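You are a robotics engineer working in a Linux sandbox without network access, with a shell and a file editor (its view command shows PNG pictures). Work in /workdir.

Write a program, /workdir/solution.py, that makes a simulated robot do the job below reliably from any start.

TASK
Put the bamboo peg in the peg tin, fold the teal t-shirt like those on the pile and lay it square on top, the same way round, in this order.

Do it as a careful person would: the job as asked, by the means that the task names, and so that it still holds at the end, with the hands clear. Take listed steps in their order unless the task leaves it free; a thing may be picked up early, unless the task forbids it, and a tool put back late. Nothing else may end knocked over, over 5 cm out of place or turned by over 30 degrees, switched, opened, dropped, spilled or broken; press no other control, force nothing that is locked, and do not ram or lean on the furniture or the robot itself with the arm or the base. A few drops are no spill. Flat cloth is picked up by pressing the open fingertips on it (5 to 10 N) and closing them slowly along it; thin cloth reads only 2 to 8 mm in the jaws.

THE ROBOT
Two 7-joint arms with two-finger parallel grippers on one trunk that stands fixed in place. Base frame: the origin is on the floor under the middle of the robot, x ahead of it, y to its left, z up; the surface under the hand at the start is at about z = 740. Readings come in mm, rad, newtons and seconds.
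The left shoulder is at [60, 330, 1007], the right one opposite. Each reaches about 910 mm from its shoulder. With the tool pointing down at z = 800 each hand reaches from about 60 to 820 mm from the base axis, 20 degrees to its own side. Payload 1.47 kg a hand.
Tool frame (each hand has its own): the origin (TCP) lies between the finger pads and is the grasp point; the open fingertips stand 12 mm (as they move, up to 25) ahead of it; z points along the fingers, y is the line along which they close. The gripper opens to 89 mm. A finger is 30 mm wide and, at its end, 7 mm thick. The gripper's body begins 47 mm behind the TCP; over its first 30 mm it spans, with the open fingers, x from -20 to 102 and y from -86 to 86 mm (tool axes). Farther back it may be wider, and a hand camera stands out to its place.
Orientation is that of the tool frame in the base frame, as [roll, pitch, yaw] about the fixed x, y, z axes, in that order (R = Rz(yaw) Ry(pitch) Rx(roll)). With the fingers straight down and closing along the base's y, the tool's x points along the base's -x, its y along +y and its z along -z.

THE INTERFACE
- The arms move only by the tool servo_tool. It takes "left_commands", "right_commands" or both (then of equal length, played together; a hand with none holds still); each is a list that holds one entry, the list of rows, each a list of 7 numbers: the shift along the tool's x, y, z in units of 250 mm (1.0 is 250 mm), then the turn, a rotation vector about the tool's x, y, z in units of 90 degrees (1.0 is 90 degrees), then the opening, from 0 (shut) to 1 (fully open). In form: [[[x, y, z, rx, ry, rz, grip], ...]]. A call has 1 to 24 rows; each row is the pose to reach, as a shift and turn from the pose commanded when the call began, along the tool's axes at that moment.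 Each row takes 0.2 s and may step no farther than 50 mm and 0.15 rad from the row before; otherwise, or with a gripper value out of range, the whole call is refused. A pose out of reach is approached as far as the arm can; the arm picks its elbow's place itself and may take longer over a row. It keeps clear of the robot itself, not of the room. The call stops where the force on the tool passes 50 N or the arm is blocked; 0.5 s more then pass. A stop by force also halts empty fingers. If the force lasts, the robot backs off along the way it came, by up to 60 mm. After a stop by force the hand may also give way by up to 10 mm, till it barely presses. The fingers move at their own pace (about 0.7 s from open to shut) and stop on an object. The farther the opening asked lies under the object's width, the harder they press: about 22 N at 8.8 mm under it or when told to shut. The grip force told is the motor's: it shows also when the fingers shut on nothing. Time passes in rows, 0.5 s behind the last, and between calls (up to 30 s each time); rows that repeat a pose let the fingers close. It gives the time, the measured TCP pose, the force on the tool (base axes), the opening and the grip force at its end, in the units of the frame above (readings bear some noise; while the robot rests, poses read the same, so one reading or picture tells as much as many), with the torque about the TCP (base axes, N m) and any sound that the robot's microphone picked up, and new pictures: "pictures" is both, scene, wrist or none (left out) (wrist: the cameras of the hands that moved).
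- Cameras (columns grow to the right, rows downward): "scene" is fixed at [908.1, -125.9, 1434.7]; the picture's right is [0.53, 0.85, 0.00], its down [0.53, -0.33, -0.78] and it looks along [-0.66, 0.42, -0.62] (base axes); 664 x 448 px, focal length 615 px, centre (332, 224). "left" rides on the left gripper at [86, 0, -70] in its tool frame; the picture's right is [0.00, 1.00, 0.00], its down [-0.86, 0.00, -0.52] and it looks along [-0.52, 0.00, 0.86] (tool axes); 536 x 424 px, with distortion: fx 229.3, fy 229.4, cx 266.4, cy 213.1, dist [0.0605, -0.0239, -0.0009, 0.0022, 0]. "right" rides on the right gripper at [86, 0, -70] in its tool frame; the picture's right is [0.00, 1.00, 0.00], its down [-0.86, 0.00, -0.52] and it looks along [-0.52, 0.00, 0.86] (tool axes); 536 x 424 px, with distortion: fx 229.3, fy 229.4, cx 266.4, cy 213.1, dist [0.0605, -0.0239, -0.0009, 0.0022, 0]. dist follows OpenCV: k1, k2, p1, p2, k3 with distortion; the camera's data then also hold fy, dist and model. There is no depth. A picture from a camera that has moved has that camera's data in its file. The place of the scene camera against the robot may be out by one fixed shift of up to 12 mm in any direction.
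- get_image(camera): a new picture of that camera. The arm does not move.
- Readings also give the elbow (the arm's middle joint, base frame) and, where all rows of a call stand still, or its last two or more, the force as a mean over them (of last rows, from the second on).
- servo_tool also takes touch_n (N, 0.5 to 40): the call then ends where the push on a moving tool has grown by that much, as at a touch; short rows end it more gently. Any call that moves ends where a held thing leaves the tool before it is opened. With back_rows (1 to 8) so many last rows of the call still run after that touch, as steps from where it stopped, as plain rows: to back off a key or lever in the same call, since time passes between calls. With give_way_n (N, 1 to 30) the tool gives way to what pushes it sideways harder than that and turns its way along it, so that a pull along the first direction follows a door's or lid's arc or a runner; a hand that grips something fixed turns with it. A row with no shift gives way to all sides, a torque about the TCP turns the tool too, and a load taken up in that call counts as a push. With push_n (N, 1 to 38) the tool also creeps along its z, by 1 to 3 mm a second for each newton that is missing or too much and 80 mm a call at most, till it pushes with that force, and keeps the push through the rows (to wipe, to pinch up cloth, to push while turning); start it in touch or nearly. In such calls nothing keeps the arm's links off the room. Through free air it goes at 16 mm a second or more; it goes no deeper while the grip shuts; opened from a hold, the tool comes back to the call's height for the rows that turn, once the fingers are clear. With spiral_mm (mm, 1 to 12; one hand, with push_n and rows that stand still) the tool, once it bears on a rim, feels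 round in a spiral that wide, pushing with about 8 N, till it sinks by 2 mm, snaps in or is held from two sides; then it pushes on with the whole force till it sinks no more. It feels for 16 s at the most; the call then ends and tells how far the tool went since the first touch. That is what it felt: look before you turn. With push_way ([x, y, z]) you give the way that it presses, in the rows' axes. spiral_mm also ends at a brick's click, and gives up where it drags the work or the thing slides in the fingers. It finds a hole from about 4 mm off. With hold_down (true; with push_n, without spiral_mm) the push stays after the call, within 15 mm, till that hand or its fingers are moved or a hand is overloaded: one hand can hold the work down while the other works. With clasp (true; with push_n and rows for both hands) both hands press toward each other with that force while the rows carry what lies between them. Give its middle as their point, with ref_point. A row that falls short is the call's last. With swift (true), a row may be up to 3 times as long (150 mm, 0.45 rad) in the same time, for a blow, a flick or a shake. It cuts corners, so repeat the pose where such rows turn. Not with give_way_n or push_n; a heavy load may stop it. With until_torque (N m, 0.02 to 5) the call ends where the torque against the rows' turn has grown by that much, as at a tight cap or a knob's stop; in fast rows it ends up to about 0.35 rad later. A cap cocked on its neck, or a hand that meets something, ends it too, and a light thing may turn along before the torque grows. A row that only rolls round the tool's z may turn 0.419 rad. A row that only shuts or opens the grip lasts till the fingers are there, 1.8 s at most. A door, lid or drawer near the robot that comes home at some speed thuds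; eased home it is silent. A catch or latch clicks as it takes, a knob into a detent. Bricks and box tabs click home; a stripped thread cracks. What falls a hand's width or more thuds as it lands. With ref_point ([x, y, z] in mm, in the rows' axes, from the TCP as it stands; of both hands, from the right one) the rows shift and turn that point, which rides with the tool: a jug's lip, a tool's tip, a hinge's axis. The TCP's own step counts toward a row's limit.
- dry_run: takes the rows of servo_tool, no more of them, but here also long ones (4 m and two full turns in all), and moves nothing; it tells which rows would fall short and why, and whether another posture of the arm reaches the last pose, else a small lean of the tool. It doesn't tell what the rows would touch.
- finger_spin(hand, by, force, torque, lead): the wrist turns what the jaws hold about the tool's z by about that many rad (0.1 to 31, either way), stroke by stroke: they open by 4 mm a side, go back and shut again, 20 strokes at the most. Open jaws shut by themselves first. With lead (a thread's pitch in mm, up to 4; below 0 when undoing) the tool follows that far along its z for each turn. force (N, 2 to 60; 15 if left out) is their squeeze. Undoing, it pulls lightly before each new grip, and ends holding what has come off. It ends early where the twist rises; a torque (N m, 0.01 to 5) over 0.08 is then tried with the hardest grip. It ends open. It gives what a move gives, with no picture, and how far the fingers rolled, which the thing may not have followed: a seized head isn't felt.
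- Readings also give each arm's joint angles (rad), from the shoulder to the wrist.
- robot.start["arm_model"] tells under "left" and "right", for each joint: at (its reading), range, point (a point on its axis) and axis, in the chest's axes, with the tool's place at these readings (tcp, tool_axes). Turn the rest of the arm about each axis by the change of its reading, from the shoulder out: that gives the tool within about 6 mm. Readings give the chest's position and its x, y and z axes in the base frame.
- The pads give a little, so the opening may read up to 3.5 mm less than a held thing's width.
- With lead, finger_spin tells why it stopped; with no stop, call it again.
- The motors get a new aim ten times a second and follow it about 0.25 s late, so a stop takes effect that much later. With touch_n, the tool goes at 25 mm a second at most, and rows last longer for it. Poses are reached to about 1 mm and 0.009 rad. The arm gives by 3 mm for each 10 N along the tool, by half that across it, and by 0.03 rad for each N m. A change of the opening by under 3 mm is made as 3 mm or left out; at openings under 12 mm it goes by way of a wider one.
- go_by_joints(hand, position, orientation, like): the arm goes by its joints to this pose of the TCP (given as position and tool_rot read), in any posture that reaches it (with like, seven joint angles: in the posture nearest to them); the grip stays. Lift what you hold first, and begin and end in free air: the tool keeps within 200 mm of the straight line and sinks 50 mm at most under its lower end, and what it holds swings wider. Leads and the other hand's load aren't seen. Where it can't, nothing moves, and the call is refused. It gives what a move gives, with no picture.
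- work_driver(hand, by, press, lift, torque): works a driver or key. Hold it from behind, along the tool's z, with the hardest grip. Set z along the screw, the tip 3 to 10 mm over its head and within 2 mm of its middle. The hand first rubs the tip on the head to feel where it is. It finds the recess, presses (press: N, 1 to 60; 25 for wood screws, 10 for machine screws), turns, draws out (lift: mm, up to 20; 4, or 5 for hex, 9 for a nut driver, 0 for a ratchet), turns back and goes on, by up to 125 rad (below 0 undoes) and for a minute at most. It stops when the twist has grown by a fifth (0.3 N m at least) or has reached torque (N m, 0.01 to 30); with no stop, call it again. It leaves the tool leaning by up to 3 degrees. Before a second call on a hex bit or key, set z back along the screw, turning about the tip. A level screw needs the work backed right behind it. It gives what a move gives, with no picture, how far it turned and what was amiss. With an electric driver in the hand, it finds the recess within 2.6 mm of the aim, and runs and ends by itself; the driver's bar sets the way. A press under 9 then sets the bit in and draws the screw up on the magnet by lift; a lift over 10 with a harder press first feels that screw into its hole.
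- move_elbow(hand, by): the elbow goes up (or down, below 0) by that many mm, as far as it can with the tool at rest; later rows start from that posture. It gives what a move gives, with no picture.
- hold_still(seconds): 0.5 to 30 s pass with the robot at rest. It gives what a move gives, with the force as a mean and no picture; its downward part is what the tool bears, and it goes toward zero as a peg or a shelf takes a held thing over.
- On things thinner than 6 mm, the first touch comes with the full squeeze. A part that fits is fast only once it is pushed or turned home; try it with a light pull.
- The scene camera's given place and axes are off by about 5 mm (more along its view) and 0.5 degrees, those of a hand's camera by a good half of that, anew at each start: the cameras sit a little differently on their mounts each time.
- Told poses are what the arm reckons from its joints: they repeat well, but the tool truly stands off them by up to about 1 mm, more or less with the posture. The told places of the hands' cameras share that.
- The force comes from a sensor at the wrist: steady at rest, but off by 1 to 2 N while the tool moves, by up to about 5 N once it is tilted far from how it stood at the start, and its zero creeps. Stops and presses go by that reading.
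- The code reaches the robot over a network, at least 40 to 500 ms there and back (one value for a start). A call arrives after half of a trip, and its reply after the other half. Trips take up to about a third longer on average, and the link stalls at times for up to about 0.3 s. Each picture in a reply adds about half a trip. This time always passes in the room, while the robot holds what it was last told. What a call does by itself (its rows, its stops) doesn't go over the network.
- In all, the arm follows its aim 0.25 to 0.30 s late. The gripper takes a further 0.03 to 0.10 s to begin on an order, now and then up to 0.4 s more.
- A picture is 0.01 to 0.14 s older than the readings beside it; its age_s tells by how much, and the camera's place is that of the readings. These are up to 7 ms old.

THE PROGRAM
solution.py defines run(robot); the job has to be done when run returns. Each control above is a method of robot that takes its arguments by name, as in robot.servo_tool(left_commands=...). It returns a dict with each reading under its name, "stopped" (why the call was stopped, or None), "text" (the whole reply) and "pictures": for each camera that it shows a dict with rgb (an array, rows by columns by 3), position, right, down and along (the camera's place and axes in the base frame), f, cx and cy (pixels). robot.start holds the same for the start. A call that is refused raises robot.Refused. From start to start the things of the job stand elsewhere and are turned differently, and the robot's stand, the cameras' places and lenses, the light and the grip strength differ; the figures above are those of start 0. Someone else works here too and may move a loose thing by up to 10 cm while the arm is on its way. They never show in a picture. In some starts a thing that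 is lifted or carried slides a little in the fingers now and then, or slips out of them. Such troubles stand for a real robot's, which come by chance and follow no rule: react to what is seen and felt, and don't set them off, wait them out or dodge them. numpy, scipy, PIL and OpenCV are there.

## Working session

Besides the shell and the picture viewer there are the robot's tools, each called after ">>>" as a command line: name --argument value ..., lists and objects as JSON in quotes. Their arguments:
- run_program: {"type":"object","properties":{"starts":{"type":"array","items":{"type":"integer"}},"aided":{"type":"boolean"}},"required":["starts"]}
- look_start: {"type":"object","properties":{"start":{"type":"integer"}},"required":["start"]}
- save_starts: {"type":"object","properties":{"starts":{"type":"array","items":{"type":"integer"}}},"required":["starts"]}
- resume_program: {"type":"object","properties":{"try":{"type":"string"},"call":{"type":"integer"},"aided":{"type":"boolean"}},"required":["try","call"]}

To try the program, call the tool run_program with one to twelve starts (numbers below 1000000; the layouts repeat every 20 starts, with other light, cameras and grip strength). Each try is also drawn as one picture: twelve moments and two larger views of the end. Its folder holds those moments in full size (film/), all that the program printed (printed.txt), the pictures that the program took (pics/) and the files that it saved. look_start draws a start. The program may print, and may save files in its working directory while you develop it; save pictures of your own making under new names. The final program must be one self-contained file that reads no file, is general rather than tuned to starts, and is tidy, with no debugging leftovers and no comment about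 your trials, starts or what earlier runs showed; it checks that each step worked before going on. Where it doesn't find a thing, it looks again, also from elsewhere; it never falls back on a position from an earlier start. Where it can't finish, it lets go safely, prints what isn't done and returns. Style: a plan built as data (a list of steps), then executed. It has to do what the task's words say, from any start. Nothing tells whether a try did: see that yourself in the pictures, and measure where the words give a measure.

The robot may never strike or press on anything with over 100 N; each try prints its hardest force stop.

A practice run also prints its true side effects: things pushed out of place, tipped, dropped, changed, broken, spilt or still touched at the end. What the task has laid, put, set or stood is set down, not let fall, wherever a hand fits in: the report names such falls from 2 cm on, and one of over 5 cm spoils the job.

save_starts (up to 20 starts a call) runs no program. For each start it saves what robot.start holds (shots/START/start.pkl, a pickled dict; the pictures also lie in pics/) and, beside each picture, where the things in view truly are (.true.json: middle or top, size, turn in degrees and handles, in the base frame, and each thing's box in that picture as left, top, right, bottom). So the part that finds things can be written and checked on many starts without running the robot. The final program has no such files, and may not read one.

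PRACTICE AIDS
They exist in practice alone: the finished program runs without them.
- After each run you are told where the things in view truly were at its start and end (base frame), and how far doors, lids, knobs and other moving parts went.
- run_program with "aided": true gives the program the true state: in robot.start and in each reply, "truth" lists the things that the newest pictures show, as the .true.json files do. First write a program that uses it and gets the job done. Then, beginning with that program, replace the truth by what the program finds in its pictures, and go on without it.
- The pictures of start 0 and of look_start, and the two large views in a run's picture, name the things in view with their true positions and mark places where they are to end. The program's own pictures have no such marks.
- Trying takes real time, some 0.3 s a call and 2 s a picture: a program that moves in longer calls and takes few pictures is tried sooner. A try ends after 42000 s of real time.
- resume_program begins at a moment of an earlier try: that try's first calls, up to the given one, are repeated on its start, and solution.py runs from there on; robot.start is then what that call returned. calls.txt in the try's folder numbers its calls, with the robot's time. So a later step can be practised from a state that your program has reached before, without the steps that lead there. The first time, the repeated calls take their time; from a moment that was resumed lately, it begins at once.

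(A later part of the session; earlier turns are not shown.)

```bash
cd /workdir; ls; wc -l src/*; cat src/a_base.py
```

```text
dev
lst.py
mont.py
pics
runs
shots
solution.py
src
start0
v
   580 src/a_base.py
   601 src/a_base_009.bak
   410 src/b_steps.py
   409 src/b_steps_009.bak
  1087 src/sol009.py
    26 src/t_dry.py
     9 src/v009.py
     9 src/v014.py
    74 src/z_dev.py
  3205 total
"""Put the peg in its tin, then open out the teal t-shirt, fold it and lay it on the pile.

Lengths are in mm and angles in degrees. A spot is (x, y, angle) on the table; a point in a
spot's own axes is (s, t), with s along its angle and t to the left of that. The shirt's spot
lies at the top of its collar and points to the hem. A pose of a hand is (x, y, z, yaw,
lean x, lean y, opening): where the shut fingertips are, and how far they point off the vertical.
"""
import itertools
from collections import namedtuple

import cv2
import numpy as np
from scipy import ndimage, optimize
from scipy.spatial.transform import Rotation

TABLE = 740.0
PEG, TIN, PILE, BOARD = (80, 17, 16), (124, 89, 40), (224, 182, 20), (260, 210, 9)
PILE_TOP = TABLE + 51
PACKET_LENGTH, PACKET_WIDTH = 226.0, 186.0

SEAM, HEM, CUFF = 163.0, 428.0, np.array([110.0, 253.0])
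HALF_SHIRT = np.array([(13, 0), (10, 30), (0, 52), (9, 64), (28, 110), (56, 165), CUFF,
                       (200, 207), (183, SEAM), (HEM, SEAM), (HEM, 0)])
SHIRT = np.vstack([HALF_SHIRT, HALF_SHIRT[-2:0:-1] * [1, -1]])
DROOPING = np.c_[SHIRT[:, 0], SHIRT[:, 1].clip(-205, 205)]
# The shirt laid down by a cuff and the opposite hem corner, from the middle of that diagonal.
DIAGONAL = np.array([(-45, -280), (70, -280), (175, -230), (235, -135), (270, 85), (180, 115),
                     (150, 85), (-35, 250), (-50, 100)])

HANDS = ("left", "right")
SIDE = {"left": 1, "right": -1}
SHOULDER = {hand: np.array([60.0, 330.0 * SIDE[hand], 1007.0]) for hand in HANDS}
TIP, WRIST, FULL_OPENING = 24.5, 235.0, 89.0
FINGERS_DOWN = np.diag([-1.0, 1.0, -1.0])
CLEAR_ROWS = 238  # the fingers show below this row of a hand's picture

CELL, CORNER = 2.0, np.array([150.0, -700.0])
GRID = np.dstack(np.meshgrid(np.arange(CORNER[0], 900, CELL), np.arange(CORNER[1], 640, CELL),
                             indexing="ij"))


class Setback(Exception):
    """A step has not worked."""


class Missed(Setback):
    """A grip came up empty, with nothing else disturbed."""


# ---------------------------------------------------------------- plane geometry

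def unit(degrees):
    return np.array([np.cos(np.radians(degrees)), np.sin(np.radians(degrees))])


def angle_of(v):
    return np.degrees(np.arctan2(v[1], v[0]))


def wrap(degrees, near=0.0, period=360.0):
    return near + (degrees - near + period / 2) % period - period / 2


def distance(a, b):
    return np.linalg.norm(np.subtract(a[:2], b[:2]))


def place(spot, st):
    st = np.asarray(st, float)
    return spot[:2] + st[..., :1] * unit(spot[2]) + st[..., 1:] * unit(spot[2] + 90)


def local(spot, xy):
    d = np.asarray(xy) - spot[:2]
    return np.stack([d @ unit(spot[2]), d @ unit(spot[2] + 90)], -1)


def rectangle(spot, size, grow=0.0):
    return place(spot, np.array([(1, 1), (1, -1), (-1, -1), (-1, 1)]) * (np.array(size[:2]) / 2 + grow))


def gap(spot, size, xy):
    """How far the points lie outside a rectangle (below zero: inside it)."""
    out = np.abs(local(spot, xy)) - np.array(size[:2]) / 2
    return np.linalg.norm(np.maximum(out, 0), axis=-1) + np.minimum(out.max(-1), 0)


def dense(polygon, step):
    loop = np.vstack([polygon, polygon[:1]])
    length = np.r_[0, np.cumsum(np.linalg.norm(np.diff(loop, axis=0), axis=1))]
    at = np.arange(0, length[-1], step)
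    return np.c_[np.interp(at, length, loop[:, 0]), np.interp(at, length, loop[:, 1])]


def farthest(points, direction):
    """Middle of the points that lie farthest in a direction."""
    reach = points @ direction
    return points[reach > reach.max() - 4].mean(0)


def simplex_search(cost, start, steps, **options):
    options["initial_simplex"] = np.vstack([start, start + np.diag(steps)])
    found = optimize.minimize(cost, start, method="Nelder-Mead", options=dict(xatol=0.3, **options))
    return found.fun, found.x


# ---------------------------------------------------------------- cameras and top views

def project(picture, points):
    d = np.asarray(points, float) - picture["position"]
    depth = d @ picture["along"]
    x, y = (d @ picture[axis] / np.maximum(depth, 1) for axis in ("right", "down"))
    k1, k2, p1, p2, k3 = picture["dist"]
    r2 = x * x + y * y
    scale = 1 + r2 * (k1 + r2 * (k2 + r2 * k3))
    u = picture["f"] * (x * scale + 2 * p1 * x * y + p2 * (r2 + 2 * x * x)) + picture["cx"]
    v = picture["fy"] * (y * scale + p1 * (r2 + 2 * y * y) + 2 * p2 * x * y) + picture["cy"]
    ahead = (depth > 1) & (r2 < 3)
    return np.where(ahead, u, -1e4), np.where(ahead, v, -1e4)


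def rays(picture, pixels):
    lens = np.array([[picture["f"], 0, picture["cx"]], [0, picture["fy"], picture["cy"]], [0, 0, 1]])
    flat = cv2.undistortPoints(np.asarray(pixels, float).reshape(-1, 1, 2), lens,
                               np.asarray(picture["dist"], float))[:, 0]
    d = flat[:, :1] * picture["right"] + flat[:, 1:] * picture["down"] + picture["along"]
    return d / np.linalg.norm(d, axis=1, keepdims=True)


def crossing(origins, directions):
    """The largest miss of some rays from the point nearest to them all, and that point."""
    across = [np.eye(3) - np.outer(d, d) for d in directions]
    point = np.linalg.lstsq(sum(across), sum(a @ o for a, o in zip(across, origins)), rcond=None)[0]
    return max(np.linalg.norm(a @ (point - o)) for a, o in zip(across, origins)), point


def from_above(picture, image, z):
    """An image of that picture laid on the grid at height z, and the cells that it shows."""
    u, v = project(picture, np.dstack([GRID, np.full(GRID.shape[:2], z)]))
    shown = (u > 1) & (u < image.shape[1] - 2) & (v > 1) & (v < CLEAR_ROWS)
    return cv2.remap(image, u.astype("f4"), v.astype("f4"), cv2.INTER_LINEAR), shown


def mosaic(pictures, z):
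    rgb, least = np.zeros(GRID.shape[:2] + (3,), np.float32), np.full(GRID.shape[:2], np.inf)
    for picture in pictures:
        top, shown = from_above(picture, picture["rgb"], z)
        slant = np.linalg.norm(GRID - picture["position"][:2], axis=-1)
        better = shown & (slant < least)
        rgb[better], least[better] = top[better], slant[better]
    return rgb, np.isfinite(least)


def colour_gains(picture):
    """Gains that give the table's wood one standard colour, whatever the camera's cast."""
    top, shown = from_above(picture, picture["rgb"], TABLE)
    colours = top[shown & (GRID[..., 0] > 250)].astype(float)
    return np.array([165, 117, 75]) / np.median(colours[colours[:, 0] > 1.1 * colours[:, 1]], axis=0)


def channels(rgb, blur):
    return np.moveaxis(cv2.GaussianBlur(rgb.astype(np.float32), (0, 0), blur), -1, 0)


def cells_in(polygon):
    corners = np.round((polygon - CORNER)[:, ::-1] / CELL * 8).astype(np.int32)
    return cv2.fillPoly(np.zeros(GRID.shape[:2], np.uint8), [corners], 1, shift=3) > 0


def blobs(mask, least_area):
    labels, _ = ndimage.label(mask)
    areas = np.bincount(labels.ravel()) * CELL ** 2
    return [labels == i for i in np.nonzero(areas > least_area)[0] if i]


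def borders(mask):
    found = cv2.findContours(mask.astype(np.uint8), cv2.RETR_EXTERNAL, cv2.CHAIN_APPROX_NONE)[0]
    return [ndimage.gaussian_filter1d(b[:, 0].astype(float), 1.1, axis=0, mode="wrap") for b in found]


def outline(mask):
    return max(borders(mask), key=len)[:, ::-1] * CELL + CORNER


# ---------------------------------------------------------------- finding things

def tealness(rgb):
    r, g, b = channels(rgb, 0.8)
    return (np.minimum(g, 1.2 * b) - r) / (r + g + b + 60)


def teal_mask(rgb):
    teal = tealness(rgb)
    labels, _ = ndimage.label(teal > 0.02)
    cores = np.unique(labels[ndimage.binary_erosion(teal > 0.10)])
    return np.isin(labels, cores[cores > 0]) & ndimage.binary_dilation(teal > 0.05, iterations=2)


def pale_mask(rgb, teal):
    r, _, b = np.moveaxis(rgb.astype(np.float32), -1, 0)
    return (b > 0.72 * r) & (r > 1.6 * np.median(r[teal])) & ~teal


def cloth_mask(rgb):
    """Teal cloth together with the print on it."""
    teal = teal_mask(rgb)
    if not teal.any():
        return teal
    printed = pale_mask(rgb, teal) & ndimage.binary_closing(teal, iterations=10)
    return ndimage.binary_opening(ndimage.binary_fill_holes(teal | printed))


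def print_on(rgb, cloth):
    """The points of the white print that show on this cloth in a top view."""
    return GRID[pale_mask(rgb, teal_mask(rgb)) & ndimage.binary_erosion(cloth, iterations=3)]


def yellow_mask(rgb):
    r, g, b = channels(rgb, 1.0) + 5
    tone = np.log(g / b) - 0.8 * np.log(r / g)
    wood = np.median(tone[(r > 1.1 * g) & (g > 35)])
    return ndimage.binary_opening((tone > wood + 0.3) & (r > 0.95 * g) & (g > 25))


def bounding_box(mask):
    middle, size, turn = cv2.minAreaRect(GRID[mask].astype(np.float32))
    return np.array([*middle, turn + 90 * (size[1] > size[0])])


def nearest_view(pictures, spot):
    return min(pictures, key=lambda p: distance(p["position"] + 300 * p["along"], spot))


def fit_box(picture, mask, spot, size, base=TABLE):
    """The share of a blob that an upright box misses where it covers it best, and that spot."""
    def filled(points, shift=0):
        blank = np.zeros((CLEAR_ROWS, mask.shape[1]), np.uint8)
        return cv2.fillConvexPoly(blank, cv2.convexHull(points), 1, shift=shift) > 0

    def shadow(at):
        u, v = project(picture, [(*xy, z) for xy in rectangle(at, size) for z in (base, base + size[2])])
        return filled(np.round(np.c_[u, v] * 8).astype(np.int32), 3)

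    labels, _ = ndimage.label(mask[:CLEAR_ROWS])
    under = labels[shadow(spot) & (labels > 0)]
    if not len(under):
        return 1.0, spot
    blob = filled(cv2.findNonZero((labels == np.bincount(under).argmax()).astype(np.uint8)))
    for step in (10, 3):
        miss, spot = simplex_search(lambda at: (shadow(at) ^ blob).sum() / blob.sum(), spot, [step] * 3, fatol=1e-3)
    return miss, spot


def best_fit(fits):
    miss, spot = min(fits, key=lambda fit: fit[0], default=(1.0, None))
    return np.array([*spot[:2], wrap(spot[2])]) if miss < 0.22 else None


def find_tin(pictures):
    fits = []
    for blob in blobs(yellow_mask(mosaic(pictures, TABLE + 25)[0]), 3000):
        spot = bounding_box(blob)
        picture = nearest_view(pictures, spot)
        fits += [fit_box(picture, yellow_mask(picture["rgb"]), spot + [0, 0, turn], TIN) for turn in (0, 90)]
    return best_fit(fits)


def find_pile(pictures):
    """The spot of the pile's top shirt, pointing from its print to its collar."""
    rgb, fits = mosaic(pictures, PILE_TOP - 3)[0], []
    for blob in blobs(cloth_mask(rgb), 25000):
        spot, white = bounding_box(blob), print_on(rgb, blob)
        if len(white) * CELL ** 2 > 1000:
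            spot[2] = max(spot[2] + 90 * np.arange(4), key=lambda a: unit(a) @ (spot[:2] - white.mean(0)))
            picture = nearest_view(pictures, spot)
            fits.append(fit_box(picture, cloth_mask(picture["rgb"]), spot, PILE, PILE_TOP - 25))
    return best_fit(fits)


def find_peg(pictures, z=TABLE + 12):
    """The spot of the bar of the peg's size that is darkest against all around it."""
    rgb, shown = mosaic(pictures, z)
    hidden = ~shown | (tealness(rgb) > 0.04) | (GRID[..., 0] < 195)
    light = np.where(hidden, 0, np.log(rgb[..., 0] + 12)).astype(np.float32)
    window = np.moveaxis(np.mgrid[-28:29, -28:29] * CELL, 0, -1)

    def mean(image, turn, middle, half_size):
        patch = (abs(local(np.array([0, 0, turn]), window) - middle) < half_size).all(-1).astype(np.float32)
        return cv2.filter2D(image, -1, patch / patch.sum())

    found = []
    for turn in range(0, 180, 10):
        bar = np.max([mean(light, turn, (s, 0), (7, 6)) for s in (-30, -15, 15, 30)], axis=0)
        around = np.min([mean(light, turn, (s, t), (18, 3)) for s in (-20, 20) for t in (-18, 18)]
                        + [mean(light, turn, (s, 0), (3, 7)) for s in (-49, 49)], axis=0)
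        contrast = np.where(mean(hidden.astype(np.float32), turn, (0, 0), (40, 8)) > 0.01, 0, around - bar)
        cell = np.unravel_index(contrast.argmax(), contrast.shape)
        found.append((contrast[cell], (around[cell] + bar[cell]) / 2, np.array([*GRID[cell], turn])))
    contrast, threshold, spot = max(found, key=lambda f: f[0])
    if contrast < 0.15:
        return None
    points = GRID[cells_in(rectangle(spot, PEG, 7)) & (light < threshold)]
    axis = np.linalg.eigh(np.cov(points.T))[1][:, 1]
    along = (points - points.mean(0)) @ axis
    return np.array([*(points.mean(0) + axis * (along.min() + along.max()) / 2), angle_of(axis)])


def find_shirt(pictures, pile, z=TABLE + 5):
    """Footprint of the loose shirt: the cells that every picture of them takes for cloth."""
    cloth, shown_once = ~cells_in(rectangle(pile, PILE, 14)), False
    for picture in pictures:
        top, shown = from_above(picture, cloth_mask(picture["rgb"][:CLEAR_ROWS + 4]).astype(np.float32), z)
        cloth, shown_once = cloth & ((top > 0.5) | ~shown), shown_once | shown
    return max(blobs(ndimage.binary_opening(cloth & shown_once, iterations=2), 4000), key=np.sum, default=None)


def loose_ends(mask):
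    """Tips of a footprint, each with the way into the cloth; the most prominent comes first."""
    edge, span = dense(outline(mask), 3.0), 12
    inward = ndimage.uniform_filter1d(edge, 2 * span + 1, axis=0, mode="wrap") - edge
    sharpness = np.linalg.norm(inward, axis=1)
    inward /= sharpness[:, None] + 1e-6
    convex = ndimage.map_coordinates(mask, ((edge + 8 * inward - CORNER) / CELL).T, order=0)
    peaks = sharpness == ndimage.maximum_filter1d(sharpness, span + 1, mode="wrap")
    offset = edge - GRID[mask].mean(0)
    merit = np.linalg.norm(offset, axis=1) + 4 * sharpness - 0.2 * offset[:, 1]
    return [(edge[i], inward[i]) for i in np.argsort(-merit) if convex[i] and peaks[i] and sharpness[i] > 5]


def hanging_tips(picture, top):
    """Rays to the downward tips of the cloth that hangs from a point, the lowest first."""
    r, g, b = channels(picture["rgb"][:CLEAR_ROWS + 12], 0.8)
    cloth = ndimage.binary_opening((g > r + 1) & (g > 0.92 * b) & (r < 140))
    normal, tips = np.r_[top[:2] - picture["position"][:2], 0], []
    for border in borders(cloth):
        d = rays(picture, border)
        points = picture["position"] + d * (normal @ normal / (d @ normal))[:, None]
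        z = points[:, 2]
        lowest = (z == ndimage.minimum_filter1d(z, 31, mode="wrap")) & (border[:, 1] < CLEAR_ROWS + 6)
        if len(border) > 40:
            tips += [(z[i], d[i]) for i in np.nonzero(lowest)[0]
                     if z[i] > top[2] - 560 and distance(points[i], top) < 190]
    return [d for _, d in sorted(tips, key=lambda tip: tip[0])[:5]]


def find_hanging_corner(pictures, top):
    """The lowest tip that all pictures agree on; of two about as low, the one that swings out more."""
    origins = [picture["position"] for picture in pictures]
    matches = [crossing(origins, match) for match in itertools.product(*(hanging_tips(p, top) for p in pictures))]
    found = [(miss, tip) for miss, tip in matches if miss < 8 and distance(tip, top) < 170]
    return min(found, key=lambda f: f[1][2] - 0.3 * distance(f[1], top) + 3 * f[0], default=(0, None))[1]


def find_collar(mask, chest):
    """The notch in a footprint that lies above the chest: its spot, and the outline on both sides of it."""
    edge, found = dense(outline(mask), 2.0), []
    hull = np.sort(cv2.convexHull(edge.astype(np.float32), returnPoints=False)[:, 0])
    for first, last in zip(hull, np.roll(hull, -1)):
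        loop, count = np.roll(edge, -first, axis=0), (last - first) % len(edge)
        chord = loop[count] - loop[0]
        spot = np.r_[loop[0] + chord / 2, angle_of(chord) + 90]
        spot[2] += 180 * (local(spot, edge.mean(0))[0] < 0)
        depth, miss = local(spot, loop[:count + 1])[:, 0].max(), distance(place(spot, (158, 0)), chest)
        if 70 < np.linalg.norm(chord) < 130 and depth > 6 and miss < 70:
            sides = sorted([loop[::-1], loop[count:]], key=lambda side: local(spot, side[0])[1])
            found.append((miss - 8 * min(depth, 10), spot, sides))
    return min(found, key=lambda f: f[0], default=(0, None, None))[1:]


def side_edges(st, rows):
    """The right and left edges of a footprint, given in a spot's axes, at these values of s."""
    bands = [st[abs(st[:, 0] - s) < 5, 1] for s in rows]
    if not all(map(len, bands)):
        raise Setback("the shirt is not as long as it should be")
    return np.array([(band.min(), band.max()) for band in bands]).T


def aligned(spot, points, rows, t):
    """The spot moved onto the straight line through (rows, t), at the near end of the points."""
    slope, offset = np.polyfit(rows, t, 1)
    line = np.r_[place(spot, (0, offset)), spot[2] + np.degrees(np.arctan(slope))]
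    return np.r_[place(line, (local(line, points)[:, 0].min(), 0)), line[2]]


# ---------------------------------------------------------------- moving the arms

def pose(xy, z, yaw, lean=(0, 0), opening=0.0):
    return np.array([*xy[:2], z, yaw, *lean, opening], float)


def changed(q, shift=(0, 0), rise=0.0, z=None, yaw=None, lean=None, opening=None):
    return pose(q[:2] + shift, (q[2] if z is None else z) + rise, q[3] if yaw is None else yaw,
                q[4:6] if lean is None else lean, q[6] if opening is None else opening)


def leaning(lean):
    return Rotation.from_rotvec([lean[1], -lean[0], 0], degrees=True).as_matrix()


def tool_frame(q):
    axes = leaning(q[4:6]) @ Rotation.from_euler("z", q[3], degrees=True).as_matrix() @ FINGERS_DOWN
    return q[:3] - TIP * axes[:, 2], axes


def bearing(hand, xy):
    return angle_of(np.asarray(xy[:2]) - SHOULDER[hand][:2])


def easy_yaw(hand, xy, yaw, period=180.0):
    """Of the yaws that come to the same, the one that turns the last joint least."""
    return wrap(yaw, bearing(hand, xy) - 180, period)


def within_reach(hand, q):
    """The pose, leant as far as it takes to keep the wrist at a workable distance from the shoulder."""
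    outward = unit(bearing(hand, q))
    for _ in range(75):
        reach = np.linalg.norm(q[:3] - WRIST * tool_frame(q)[1][:, 2] - SHOULDER[hand])
        if 280 <= reach <= 678:
            break
        q = changed(q, lean=q[4:6] + outward * np.sign(reach - 500))
    return q


def tip_shortfall(opening):
    """How much less far the fingertips reach at this opening than when they are shut."""
    return TIP - np.interp(opening * FULL_OPENING, [0, 22, 44, 67, 89], [24.5, 25.3, 23.7, 19.5, 12.2])


class Arms:
    """Both arms, moved along lists of poses, and their cameras."""

    def __init__(self, robot):
        self.robot, self.gains = robot, {}
        self.pose = {hand: pose((0, 0), 0, -180, opening=1.0) for hand in HANDS}
        self.read(robot.start)

    def read(self, reply):
        self.reply = reply
        for hand, last in self.pose.items():
            tcp, axes = self.tool(hand)
            fingers = axes[:, 2]
            lean = unit(angle_of(fingers)) * np.degrees(np.arccos(np.clip(-fingers[2], -1, 1)))
            yaw = wrap(angle_of((leaning(lean).T @ axes @ FINGERS_DOWN)[:, 0]), last[3])
            tips = tcp + TIP * fingers
            self.pose[hand] = pose(tips, tips[2], yaw, lean, last[6])

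    def tool(self, hand):
        return (np.array(self.reply[hand + "_position"], float),
                Rotation.from_euler("xyz", self.reply[hand + "_tool_rot"]).as_matrix())

    def width(self, hand):
        return self.reply[hand + "_grip_width"]

    def holds(self, hand):
        return self.pose[hand][6] == 0 and self.width(hand) > 0.8

    def picture(self, hand):
        picture = self.robot.get_image(camera=hand)["pictures"][hand]
        if hand not in self.gains:
            self.gains[hand] = colour_gains(picture)
        return {**picture, "rgb": (picture["rgb"] * self.gains[hand]).clip(0, 255).astype(np.uint8)}

    def rows_to(self, goals, step):
        """Steps from where the hands are through the goals, each short enough for one row."""
        def short(a, b):
            (p, axes), (p2, axes2) = tool_frame(a), tool_frame(b)
            return (np.linalg.norm(p2 - p) <= step and abs(b - a)[3:6].max() < 12
                    and np.trace(axes.T @ axes2) > 1 + 2 * unit(8)[0])

        rows, at = [], self.pose
        for goal in goals:
            for count in itertools.count(1):
                lines = {hand: np.linspace(at[hand], goal[hand], count + 1) for hand in goal}
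                if all(short(a, b) for line in lines.values() for a, b in zip(line, line[1:])):
                    break
            rows += [{hand: changed(lines[hand][i + 1], opening=goal[hand][6]) for hand in goal} for i in range(count)]
            at = goal
        return rows

    def play(self, rows, options):
        for hand in rows[0]:
            tcp, axes = self.tool(hand)
            commands = []
            for row in rows:
                p, turned = tool_frame(row[hand])
                turn = Rotation.from_matrix(axes.T @ turned).as_rotvec(degrees=True)
                commands.append(np.r_[axes.T @ (p - tcp) / 250, turn / 90, row[hand][6]].tolist())
            options = {**options, hand + "_commands": [commands]}
        reply = self.robot.servo_tool(**options)
        self.pose.update(rows[-1])
        self.read(reply)

    def move(self, ways, step=48.0, **options):
        """Take the hands together through their lists of poses; False if a touch has ended that."""
        ways = {hand: [within_reach(hand, q) for q in way] for hand, way in ways.items()}
        goals = [{hand: way[min(i, len(way) - 1)] for hand, way in ways.items()}
                 for i in range(max(map(len, ways.values())))]
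        for _ in range(8):
            rows = self.rows_to(goals, step)
            self.play(rows[:24], options)
            if self.reply["stopped"] and "touch_n" in options:
                return False
            if self.reply["stopped"]:
                raise Setback(self.reply["stopped"])
            short = any(np.linalg.norm((self.pose[hand] - q)[:3]) > 15 for hand, q in rows[:24][-1].items())
            goals = rows[:24][-1:] * int(short) + rows[24:]
            if not goals:
                return True
        raise Setback("an arm cannot get there")

    def by_joints(self, hand, q):
        """Go to a pose in free air so as to arrive with the elbow up."""
        tcp, axes = tool_frame(q)
        towards = bearing(hand, q)
        like = np.radians([-SIDE[hand] * towards, 5, 0, 100, 0, 75, SIDE[hand] * (q[3] + 180 - towards)])
        reply = self.robot.go_by_joints(hand=hand, position=tcp.tolist(), like=like.tolist(),
                                        orientation=Rotation.from_matrix(axes).as_euler("xyz").tolist())
        self.pose[hand] = changed(q, opening=self.pose[hand][6])
        self.read(reply)

    def hover(self, places, z):
        """Hold hands over these places, fingers down and cameras ahead."""
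        goals = {hand: within_reach(hand, pose(xy, z, -180, opening=float(not self.holds(hand))))
                 for hand, xy in places.items()}
        try:
            self.move({hand: [changed(self.pose[hand], z=max(self.pose[hand][2], 860)), q] for hand, q in goals.items()})
        except Setback:
            pass
        for hand, q in goals.items():
            if np.linalg.norm((self.pose[hand] - q)[:4]) > 20 or abs(self.reply[hand + "_joint angles"][2]) > 0.8:
                self.by_joints(hand, q)

    def look(self, places, z=1190.0):
        self.hover(places, z)
        return [self.picture(hand) for hand in places]

    def feel_down(self, goals, force):
        """Lower the hands gently; gives how far above their goals a touch has stopped them."""
        if self.move({hand: [q] for hand, q in goals.items()}, step=12, touch_n=force):
            return 0.0
        return min(self.pose[hand][2] - q[2] for hand, q in goals.items())

    def pinch(self, grips):
        """Press the open fingertips on cloth and close them along it.

        For each hand: its open pose at the table, and the way to the finger that is to stay put.
        """
        self.move({hand: [changed(self.pose[hand], z=max(self.pose[hand][2], 860), opening=q[6]),
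                          changed(q, z=850), changed(q, rise=62)] for hand, (q, _) in grips.items()})
        if self.feel_down({hand: changed(q, rise=6) for hand, (q, _) in grips.items()}, 10) > 14:
            raise Setback("something is in the way of the fingers")
        ways = {}
        for hand, (q, anchor) in grips.items():
            travel = np.asarray(anchor, float) * q[6] * 42
            q = changed(q, z=max(q[2], self.pose[hand][2] - 9))
            ways[hand] = [changed(q, rise=-tip_shortfall(q[6]))] * 2
            ways[hand] += [changed(q, travel * (1 - left), -tip_shortfall(q[6] * left), opening=q[6] * max(left - 0.25, 0))
                           for left in (1, 0.75, 0.5, 0.25, 0, 0)]
        self.move(ways)
        if not all(map(self.holds, grips)):
            raise Missed("the fingers have shut on nothing")

    def carry(self, ways, step=48.0):
        """Move hands that hold something, and make sure that they still do."""
        self.move(ways, step)
        if not all(map(self.holds, ways)):
            raise Setback("it has slipped from the fingers")

    def follow(self, stations, step=48.0):
        """Carry with both hands through stations, each of which gives a pose for either hand."""
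        self.carry({hand: [station[hand] for station in stations] for hand in HANDS}, step)

    def release(self, sweeps, opening=0.4):
        """Open the fingers while they sweep aside, which lays the held edge flat, and rise."""
        self.move({hand: [changed(self.pose[hand], np.multiply(sweep, share), rise, opening=opening)
                          for share, rise in ((0.15, 0), (0.3, 0), (0.6, 1), (0.9, 8), (1, 40), (1, 80))]
                   for hand, sweep in sweeps.items()})
```

```bash
cd /workdir; cat src/b_steps.py
```

```text
# ---------------------------------------------------------------- the job

LOOKOUTS = [{"left": (470, 330), "right": (470, -230)}, {"left": (540, 150), "right": (520, -420)},
            {"left": (390, 380), "right": (420, 0)}]
HANGING_FROM = np.array([430.0, -10.0, 1470.0])
NIP = 0.45  # opening with which flat cloth is pinched
TAB = 19.0  # how far from the middle of that opening the cloth leaves the shut fingers
FROM_COLLAR = 60.0
IRON = False
FLAP_APEX, FLAP_EXTRA, FLAP_SWEEP = (1.0, 12), 12.0, 12.0
HALF_APEX, SLEEVE_S = 0.42, 105
PACKET_NIP, PACKET_BITE, PACKET_SPREAD = 0.6, 38.0, 55.0


class Job:
    """The arms, and what is known so far of the things on the table."""

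    def __init__(self, robot):
        self.arms = Arms(robot)
        self.tin = self.pile = self.shirt = self.footprint = self.resting_place = None
        self.grips, self.span, self.peg_taken = {}, 0.0, False

    def search(self, name, find):
        """Look from one place after another till a thing is found."""
        for places in LOOKOUTS:
            found = find(self.arms.look(places, 1170))
            if found is not None:
                return found
        raise Setback(f"the {name} is not in sight")

    def see_shirt(self, middle, z=TABLE + 5):
        """Take the footprint of the shirt that lies about here; gives its points and those of its print."""
        x = min(middle[0] + 60, 525)
        pictures = self.arms.look({"left": (x, np.clip(middle[1] + 150, 150, 340)),
                                   "right": (x, min(middle[1] - 150, -100))})
        self.footprint = find_shirt(pictures, self.pile, z)
        if self.footprint is None:
            raise Setback("the shirt is not where it was laid")
        return GRID[self.footprint], print_on(mosaic(pictures, z)[0], self.footprint)

    def free_spot(self, shape, wanted, spots):
        """The spot nearest to the wanted one at which a shape keeps clear of the tin and the pile."""
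        edge = dense(shape, 14.0)
        area = np.vstack([edge + share * (edge.mean(0) - edge) for share in (0, 0.25, 0.5, 0.75)])

        def cost(spot):
            points = place(spot, area)
            crowding = (2 * max(35 - gap(self.tin, TIN, points).min(), 0) ** 2
                        + max(25 - gap(self.pile, BOARD, points).min(), 0) ** 2)
            return crowding + abs(spot - wanted) @ [2, 0.5, 8]

        return min((np.array(spot, float) for spot in itertools.product(*spots)), key=cost)

    def let_go(self):
        """Set down whatever is held, open the fingers and lift the hands clear."""
        arms = self.arms
        bearer = max(filter(arms.holds, HANDS), key=lambda hand: arms.pose[hand][2], default=None)
        for hand in sorted(HANDS, key=lambda hand: hand == bearer):
            if hand == bearer:
                q = arms.pose[hand]
                above = pose(self.resting_place, max(q[2], 860), easy_yaw(hand, self.resting_place, q[3], 90))
                arms.move({hand: [changed(q, z=above[2]), above, changed(above, z=TABLE + 70)]})
                arms.feel_down({hand: changed(above, z=TABLE + 4)}, 4)
            arms.move({hand: [changed(arms.pose[hand], opening=0.35)] * 2})
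            arms.hover({hand: LOOKOUTS[0][hand]}, 1170)


def find_things(job):
    for hand, xy in LOOKOUTS[0].items():
        job.arms.by_joints(hand, pose(xy, 1170, -180))
    job.tin, job.pile = job.search("tin", find_tin), job.search("pile", find_pile)


def take_peg(job):
    arms, peg = job.arms, job.search("peg", find_peg)
    for _ in range(4):
        arms.move({"left": [pose(peg, TABLE + 130, easy_yaw("left", peg, peg[2]), opening=0.6)]})
        expected, peg = peg, find_peg([arms.picture("left")])
        if peg is None:
            raise Setback("the peg is no longer there")
        if distance(peg, expected) < 15:
            break
    q = pose(peg, TABLE + 3, wrap(peg[2], arms.pose["left"][3], 180), opening=0.4)
    arms.move({"left": [changed(q, rise=90), changed(q, rise=50)]})
    if arms.feel_down({"left": q}, 5) > 5:
        raise Setback("something is in the way of the fingers")
    arms.move({"left": [changed(q, opening=0)] * 2})
    job.resting_place = peg
    if not 8 < arms.width("left") < 26:
        raise Setback("the peg is not between the fingers")
    job.peg_taken = True
    arms.carry({"left": [changed(q, rise=50, opening=0)]})


def lower_peg_into_tin(job):
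    arms = job.arms
    for _ in range(4):
        expected = job.tin
        arms.carry({"left": [pose(expected, TABLE + 53, easy_yaw("left", expected, expected[2]))]})
        job.tin = find_tin([arms.picture("left")])
        if job.tin is None:
            job.tin = job.search("tin", find_tin)
        elif distance(job.tin, expected) < 20:
            break
    q = pose(job.tin, TABLE + 53, wrap(job.tin[2], arms.pose["left"][3], 180))
    arms.carry({"left": [q]})
    if arms.feel_down({"left": changed(q, z=TABLE + 4)}, 4) > 15:
        raise Setback("the peg does not go down into the tin")
    q = changed(arms.pose["left"], opening=0.34)
    arms.move({"left": [q, q, changed(q, z=TABLE + 60)]})


def peg_is_in_tin(job):
    arms = job.arms
    q = pose(job.tin, TABLE + 160, easy_yaw("left", job.tin, job.tin[2]), opening=1.0)
    arms.move({"left": [changed(arms.pose["left"], z=q[2]), q]})
    peg = find_peg([arms.picture("left")], TABLE + 16)
    return peg is not None and gap(job.tin, TIN, peg[:2]) < -10


def put_peg_in_tin(job):
    if job.peg_taken and peg_is_in_tin(job):
        return
    take_peg(job)
    lower_peg_into_tin(job)
    if not peg_is_in_tin(job):
        raise Setback("the peg does not show in the tin")


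def watching_pose(x, y, z):
    """The left hand, level and pointing at the hanging shirt, with its camera underneath."""
    return pose((x, y), z, -90, (0, -86), 0.8)


def lift_by_loose_end(job):
    arms, top = job.arms, HANGING_FROM
    job.resting_place = np.array([400, (job.tin[1] + job.pile[1]) / 2 + 30])
    ends = loose_ends(job.search("shirt", lambda pictures: find_shirt(pictures, job.pile)))
    if not ends:
        raise Setback("the shirt shows no end to take")
    tip, inward = ends[0]
    yaw = easy_yaw("right", tip, angle_of(inward), 360)
    arms.move({"left": [pose((430, 330), 1100, -135, opening=1.0), watching_pose(350, 270, 1020)],
               "right": [pose(tip, 950, yaw, opening=1.0)]})
    close_up = find_shirt([arms.picture("right")], job.pile)
    nearby = [end for end, _ in loose_ends(close_up) if distance(end, tip) < 25] if close_up is not None else []
    if not nearby:
        raise Setback("the shirt has been moved")
    xy = min(nearby, key=lambda end: distance(end, tip)) + 19 * inward
    arms.pinch({"right": (pose(xy, TABLE, yaw, opening=0.55), (0, 0))})
    turn = -90 - yaw
    arms.carry({"right": [pose(xy, 980, yaw), pose(top, 1200, yaw + 0.4 * turn, (0, 15)),
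                          pose(top, 1380, yaw + 0.95 * turn, (0, 50))] + [pose(top, top[2], -90, (0, 80))] * 7})


def catch_hanging_corner(job):
    arms, top = job.arms, HANGING_FROM
    for back, z in ((0, 1020), (30, 980), (60, 1040)):
        pictures = []
        for x in (335, 525, 430):
            arms.move({"left": [watching_pose(x, 230 + back, z)]})
            pictures.append(arms.picture("left"))
        corner = find_hanging_corner(pictures, top)
        if corner is None:
            continue
        held = corner + 12 * (top - corner) / np.linalg.norm(top - corner)
        q = pose(held - [0, 15, 0], held[2] - 4, -90, (0, -75), 0.8)
        below = [changed(q, (0, 170), -45), changed(q, rise=-50), changed(q, rise=-25), q]
        arms.move({"left": below + [changed(q, rise=0.3 * i, opening=0.8 * (i < 2)) for i in range(1, 6)]})
        if arms.holds("left"):
            job.span = np.linalg.norm(top - held)
            return
        arms.move({"left": [q, q] + below[::-1]})
    raise Setback("the hanging corner could not be caught")


def spread_along_diagonal(job):
    arms = job.arms
    spot = job.free_spot(DIAGONAL, (370, 50, 0), (range(270, 411, 20), range(-60, 260, 10), range(-20, 21, 5)))
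    start = dict(arms.pose)
    middle = (start["left"][:3] + start["right"][:3]) / 2
    ways = {hand: [] for hand in HANDS}
    for hand, slant in (("left", -12), ("right", 40)):
        side = SIDE[hand]
        for share in (0.25, 0.5, 0.75, 1):
            up, across = unit(90 * share)
            p = middle + (np.r_[place(spot, (130, 0)), 1150] - middle) * share - [0, 0, 50 * up * across]
            p += side * (job.span - 25) / 2 * np.r_[across * unit(spot[2] + 90), -up]
            ways[hand].append(pose(p, p[2], -90 + spot[2] * share, (0, start[hand][5] * (1 - share) + slant * share)))
        for s, z, slant in ((295, 1070, 28), (290, 980, 20), (155, 838, 10), (0, 762, 5)):
            lean = unit(spot[2] + 90) * slant * (-0.4 if side > 0 else 1)
            ways[hand].append(pose(place(spot, (s, side * (job.span / 2 - 3))), z, -90 + spot[2], lean))
    arms.carry(ways)
    arms.release({hand: unit(spot[2] + 90) * 14 * SIDE[hand] for hand in HANDS}, NIP)
    job.shirt = spot


def find_shoulders(job):
    """Check that the print and the collar have come into view, and choose grips beside the collar."""
    _, white = job.see_shirt(place(job.shirt, (115, 0)))
    collar, sides = find_collar(job.footprint, white.mean(0)) if len(white) > 150 else (None, None)
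    if collar is None or abs(wrap(collar[2] - 180)) > 75:
        raise Setback("the shirt has not come open face up")
    job.grips = {hand: side[int(FROM_COLLAR / 2)] + 5 * unit(collar[2]) for hand, side in zip(HANDS, sides)}
    job.collar = collar


def lay_face_down(job):
    """Hang the shirt by its shoulders and trail it toward the robot, which lays it out on its face."""
    arms, facing = job.arms, wrap(job.collar[2] - 180)
    spot = job.free_spot(DROOPING, (235, 10, 0), (range(215, 256, 10), range(-60, 260, 8), range(-8, 13, 4)))
    arms.pinch({hand: (pose(xy, TABLE - 0.5, facing - 180 + 90 * SIDE[hand] + 12 * (hand == "right"), opening=NIP), -unit(facing))
                for hand, xy in job.grips.items()})
    left, right = (arms.pose[hand][:2] for hand in HANDS)
    half, start = distance(left, right) / 2 + 2, np.r_[(left + right) / 2, angle_of(left - right) - 90]
    held = 24 + 0.42 * FROM_COLLAR
    hanging = HEM - held + 15

    def station(at, height, slant):
        return {hand: pose(place(at, (0, SIDE[hand] * half)), TABLE + height, at[2] - 180 + 70 * SIDE[hand],
                           slant * unit(at[2])) for hand in HANDS}

    def along(s):
        return np.r_[place(spot, (held + s, 0)), spot[2]]

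    over, top = along(250), hanging + 45
    arms.follow([station(start, 120, 0), station(0.7 * start + 0.3 * over, 300, 5), station(0.3 * start + 0.7 * over, top, 15)]
                + [station(along(445), top, 32)] * 4)
    arms.follow([station(along(s), height, slant) for s, height, slant in
                 ((435, hanging + 10, 32), (385, hanging - 25, 28), (300, hanging - 85, 24), (170, 200, 18), (70, 85, 12), (0, 10, 8))])
    inward = (half - 68) * unit(spot[2] + 90) * IRON
    arms.release({hand: -(28 + 20 * IRON) * unit(spot[2]) - SIDE[hand] * inward for hand in HANDS})
    job.shirt = spot


def find_outline(job):
    """Check that the shirt lies flat on its face, and take its middle line."""
    points, white = job.see_shirt(place(job.shirt, (215, 0)))
    collar, _ = find_collar(job.footprint, place(job.shirt, (158, 0)))
    st = local(job.shirt, points)
    right, left = side_edges(st, np.linspace(260, 370, 8))
    neck = place(job.shirt, (0, 0)) if collar is None else collar[:2]
    job.shirt = np.r_[neck, angle_of(place(job.shirt, (315, np.mean(left + right) / 2)) - neck)]
    job.points = points
    if len(white) > 100 or np.mean(left - right) < 2 * SEAM - 70:
        raise Setback("the shirt does not lie flat on its face")


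def fold_side(job, hem_hand):
    """Fold one side onto the back: its own hand takes the hem corner, the other hand the sleeve."""
    arms, spot, side = job.arms, job.shirt, SIDE[hem_hand]
    st, outward = local(spot, job.points) * [1, side], side * unit(spot[2] + 90)
    sleeve = np.array([SLEEVE_S + 3, side_edges(st, [SLEEVE_S - 6, SLEEVE_S, SLEEVE_S + 6])[1].mean() - 7])
    middle = PACKET_WIDTH / 2 + FLAP_EXTRA / 2
    grips, arcs = {}, {}
    for hand in HANDS:
        at, askew, slant = (farthest(st, unit(45)) - [16, 4], 0, 0) if hand == hem_hand else (sleeve, 45, 14)
        closing, lean = unit(spot[2] + side * (askew - 90)), slant * unit(spot[2] + side * askew)
        xy = place(spot, at * [1, side])
        grips[hand] = pose(xy, TABLE - 0.5 + slant / 5, spot[2] - 180 + side * askew, lean, NIP), closing
        s, t = local(spot, xy + TAB * closing) * [1, side]
        arcs[hand] = []
        for turn in np.linspace(24, 180, 11):
            out, up = unit(turn)
            height = 5 + (FLAP_APEX[0] * (t - middle) + FLAP_APEX[1]) * up + turn / 22 + slant / 5
            arcs[hand].append(pose(place(spot, (s, side * (middle + (t - middle) * out))), TABLE + height,
                                   spot[2] - 180 + side * askew * out, lean + (25 * outward - lean) * (1 - out) / 2))
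    arms.pinch(grips)
    arms.carry(arcs)
    arms.release({hand: -FLAP_SWEEP * outward for hand in HANDS})


def fold_left_side(job):
    fold_side(job, "left")


def check_left_side(job):
    job.points, _ = job.see_shirt(place(job.shirt, (215, 0)))
    right, left = side_edges(local(job.shirt, job.points), np.linspace(60, 380, 24))
    if left.max() > PACKET_WIDTH / 2 + 90:
        raise Setback("the side has not stayed folded")


def fold_right_side(job):
    fold_side(job, "right")


def find_hem(job):
    """Check that the shirt is now a straight strip, and find the middle of its hem."""
    points, _ = job.see_shirt(place(job.shirt, (215, 0)), TABLE + 8)
    st = local(job.shirt, points)
    rows = np.linspace(st[:, 0].min() + 45, st[:, 0].max() - 20, 24)
    right, left = side_edges(st, rows)
    job.shirt = aligned(job.shirt, points, rows[:16], (left + right)[:16] / 2)
    st = local(job.shirt, points)
    end = np.percentile(st[:, 0], 99.3)
    job.hem = np.array([end, side_edges(st, [end - 35, end - 20]).mean()])
    if np.max(left - right) > PACKET_WIDTH + 90:
        raise Setback("the sides are not folded in evenly")


def fold_in_half(job):
    arms, spot, (end, middle) = job.arms, job.shirt, job.hem
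    along, across = unit(spot[2]), unit(spot[2] + 90)
    yaws = {hand: spot[2] - 180 + 80 * SIDE[hand] for hand in HANDS}
    arms.pinch({hand: (pose(place(spot, (end - 8, middle + 58 * SIDE[hand])), TABLE + 2, yaws[hand],
                            -10 * SIDE[hand] * across, 0.5), -along) for hand in HANDS})
    start, stop = end - 29, 2 * (PACKET_LENGTH + 6) - end + 29
    ways = {hand: [] for hand in HANDS}
    for hand, turn in itertools.product(HANDS, np.linspace(15, 180, 12)):
        share = (1 - unit(turn)[0]) / 2
        xy = place(spot, (start + (stop - start) * share, middle * (1 - share) + 58 * SIDE[hand]))
        z = TABLE + 4 + 24 * share + HALF_APEX * (start - stop) * unit(turn)[1]
        ways[hand].append(pose(xy, z, yaws[hand], 6 * share * along - 10 * SIDE[hand] * across))
    arms.carry(ways)
    arms.release({hand: -28 * along for hand in HANDS})


def find_packet(job):
    """Check the size of the packet, find the middle of its fold and see once more where the pile is."""
    points, _ = job.see_shirt(place(job.shirt, (150, 0)), TABLE + 12)
    st = local(job.shirt, points)
    near, far = st[:, 0].min(), np.percentile(st[:, 0], 99)
    job.fold, job.length = np.array([far, side_edges(st, [far - 50, far - 35, far - 20]).mean()]), far - near
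    if abs(job.length - PACKET_LENGTH) > 60:
        raise Setback("the packet is not of the pile's size")
    pile = find_pile(job.arms.look({"right": job.pile[:2] + [20, 0]}, 1080))
    job.pile = job.search("pile", find_pile) if pile is None else pile


def holding_fold(spot, s, t, z, slant=0, opening=0.0):
    """Both hands side by side on the packet's fold, their wrists leaning apart and clear of the trunk."""
    poses = {}
    for hand, side in SIDE.items():
        xy = place(spot, (s, t + side * PACKET_SPREAD))
        yaw = np.clip(spot[2] + 85 * side, bearing(hand, xy) - 155, bearing(hand, xy) + 155) - 180
        lean = min(slant, (xy[0] - 265) / 4) * unit(spot[2]) - 10 * side * unit(spot[2] + 90)
        poses[hand] = pose(xy, z, yaw, lean, opening)
    return poses


def trailing_onto_pile(pile, length):
    """The stations from which the hanging packet is laid on the pile, the first high above it."""
    hanging, end = length - PACKET_BITE + 15, PACKET_BITE - 25 - length / 2
    reachable = max(s for s in range(0, 200, 4) if distance(place(pile, (s, PACKET_SPREAD)), SHOULDER["left"]) < 905 or not s)
    stations = [holding_fold(pile, min(end + hanging + 40, reachable), 0, PILE_TOP + hanging + 20)] * 4
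    for laid, slope, slack in ((0.05, 90, 28), (0.27, 80, 22), (0.52, 65, 14), (0.77, 45, 4), (1, 0, 0)):
        out, up = unit(slope) * hanging * (1 - laid)
        s = min(end + slack + hanging * (1 - laid) - out, reachable - 50 * laid)
        stations.append(holding_fold(pile, s, 0, PILE_TOP + up + 14 * laid, 20 * laid))
    return stations


def lay_on_pile(job):
    """Lift the packet by its fold and trail it onto the pile, collar first, which turns it face up."""
    arms, spot, (far, middle) = job.arms, job.shirt, job.fold
    grips = holding_fold(spot, far + PACKET_NIP * FULL_OPENING / 2 - PACKET_BITE, middle, TABLE + 5, -8, PACKET_NIP)
    arms.pinch({hand: (q, -unit(spot[2])) for hand, q in grips.items()})
    hanging = job.length - PACKET_BITE + 15
    arms.follow([holding_fold(spot, far - PACKET_BITE - hanging * back, middle, TABLE + hanging * up + extra) for back, up, extra in
                 ((0.15, 0.5, 0), (0.45, 0.87, 0), (0.65, 1, 0), (0.65, 1, PILE_TOP - TABLE + 20))], 35)
    stations = trailing_onto_pile(job.pile, job.length)
    arms.follow(stations[:4], 35)
    arms.follow(stations[4:], 35)
    arms.release({hand: -22 * unit(job.pile[2]) for hand in HANDS}, 0.5)


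def check_pile(job):
    job.arms.look({"left": (470, 200), "right": job.pile[:2] + [20, 0]}, 1080)


Step = namedtuple("Step", "name action back_to")
OPEN_OUT = lift_by_loose_end
PLAN = [
    Step("find the tin and the pile", find_things, find_things),
    Step("put the peg in the tin", put_peg_in_tin, put_peg_in_tin),
    Step("lift the shirt by a loose end", lift_by_loose_end, OPEN_OUT),
    Step("catch the opposite corner", catch_hanging_corner, OPEN_OUT),
    Step("spread the shirt", spread_along_diagonal, OPEN_OUT),
    Step("find its shoulders", find_shoulders, OPEN_OUT),
    Step("lay it on its face", lay_face_down, OPEN_OUT),
    Step("find its outline", find_outline, OPEN_OUT),
    Step("fold the left side in", fold_left_side, OPEN_OUT),
    Step("check that fold", check_left_side, OPEN_OUT),
    Step("fold the right side in", fold_right_side, OPEN_OUT),
    Step("find its hem", find_hem, OPEN_OUT),
    Step("fold it in half", fold_in_half, OPEN_OUT),
    Step("find the packet", find_packet, OPEN_OUT),
    Step("lay it on the pile", lay_on_pile, OPEN_OUT),
    Step("check the pile", check_pile, OPEN_OUT),
]
MOST_SETBACKS = 8


def run(robot):
    job, actions, index, setbacks = Job(robot), [step.action for step in PLAN], 0, 0
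    while index < len(PLAN):
        step = PLAN[index]
        try:
            step.action(job)
            index += 1
        except (Setback, robot.Refused) as trouble:
            print(f"Could not {step.name}: {trouble}")
            job.let_go()
            setbacks += 1
            if setbacks > MOST_SETBACKS:
                print("Not done: " + "; ".join(step.name for step in PLAN[index:]))
                return
            measured_before = isinstance(trouble, Missed) and step.action is not OPEN_OUT
            index = index - 1 if measured_before else actions.index(step.back_to)
```

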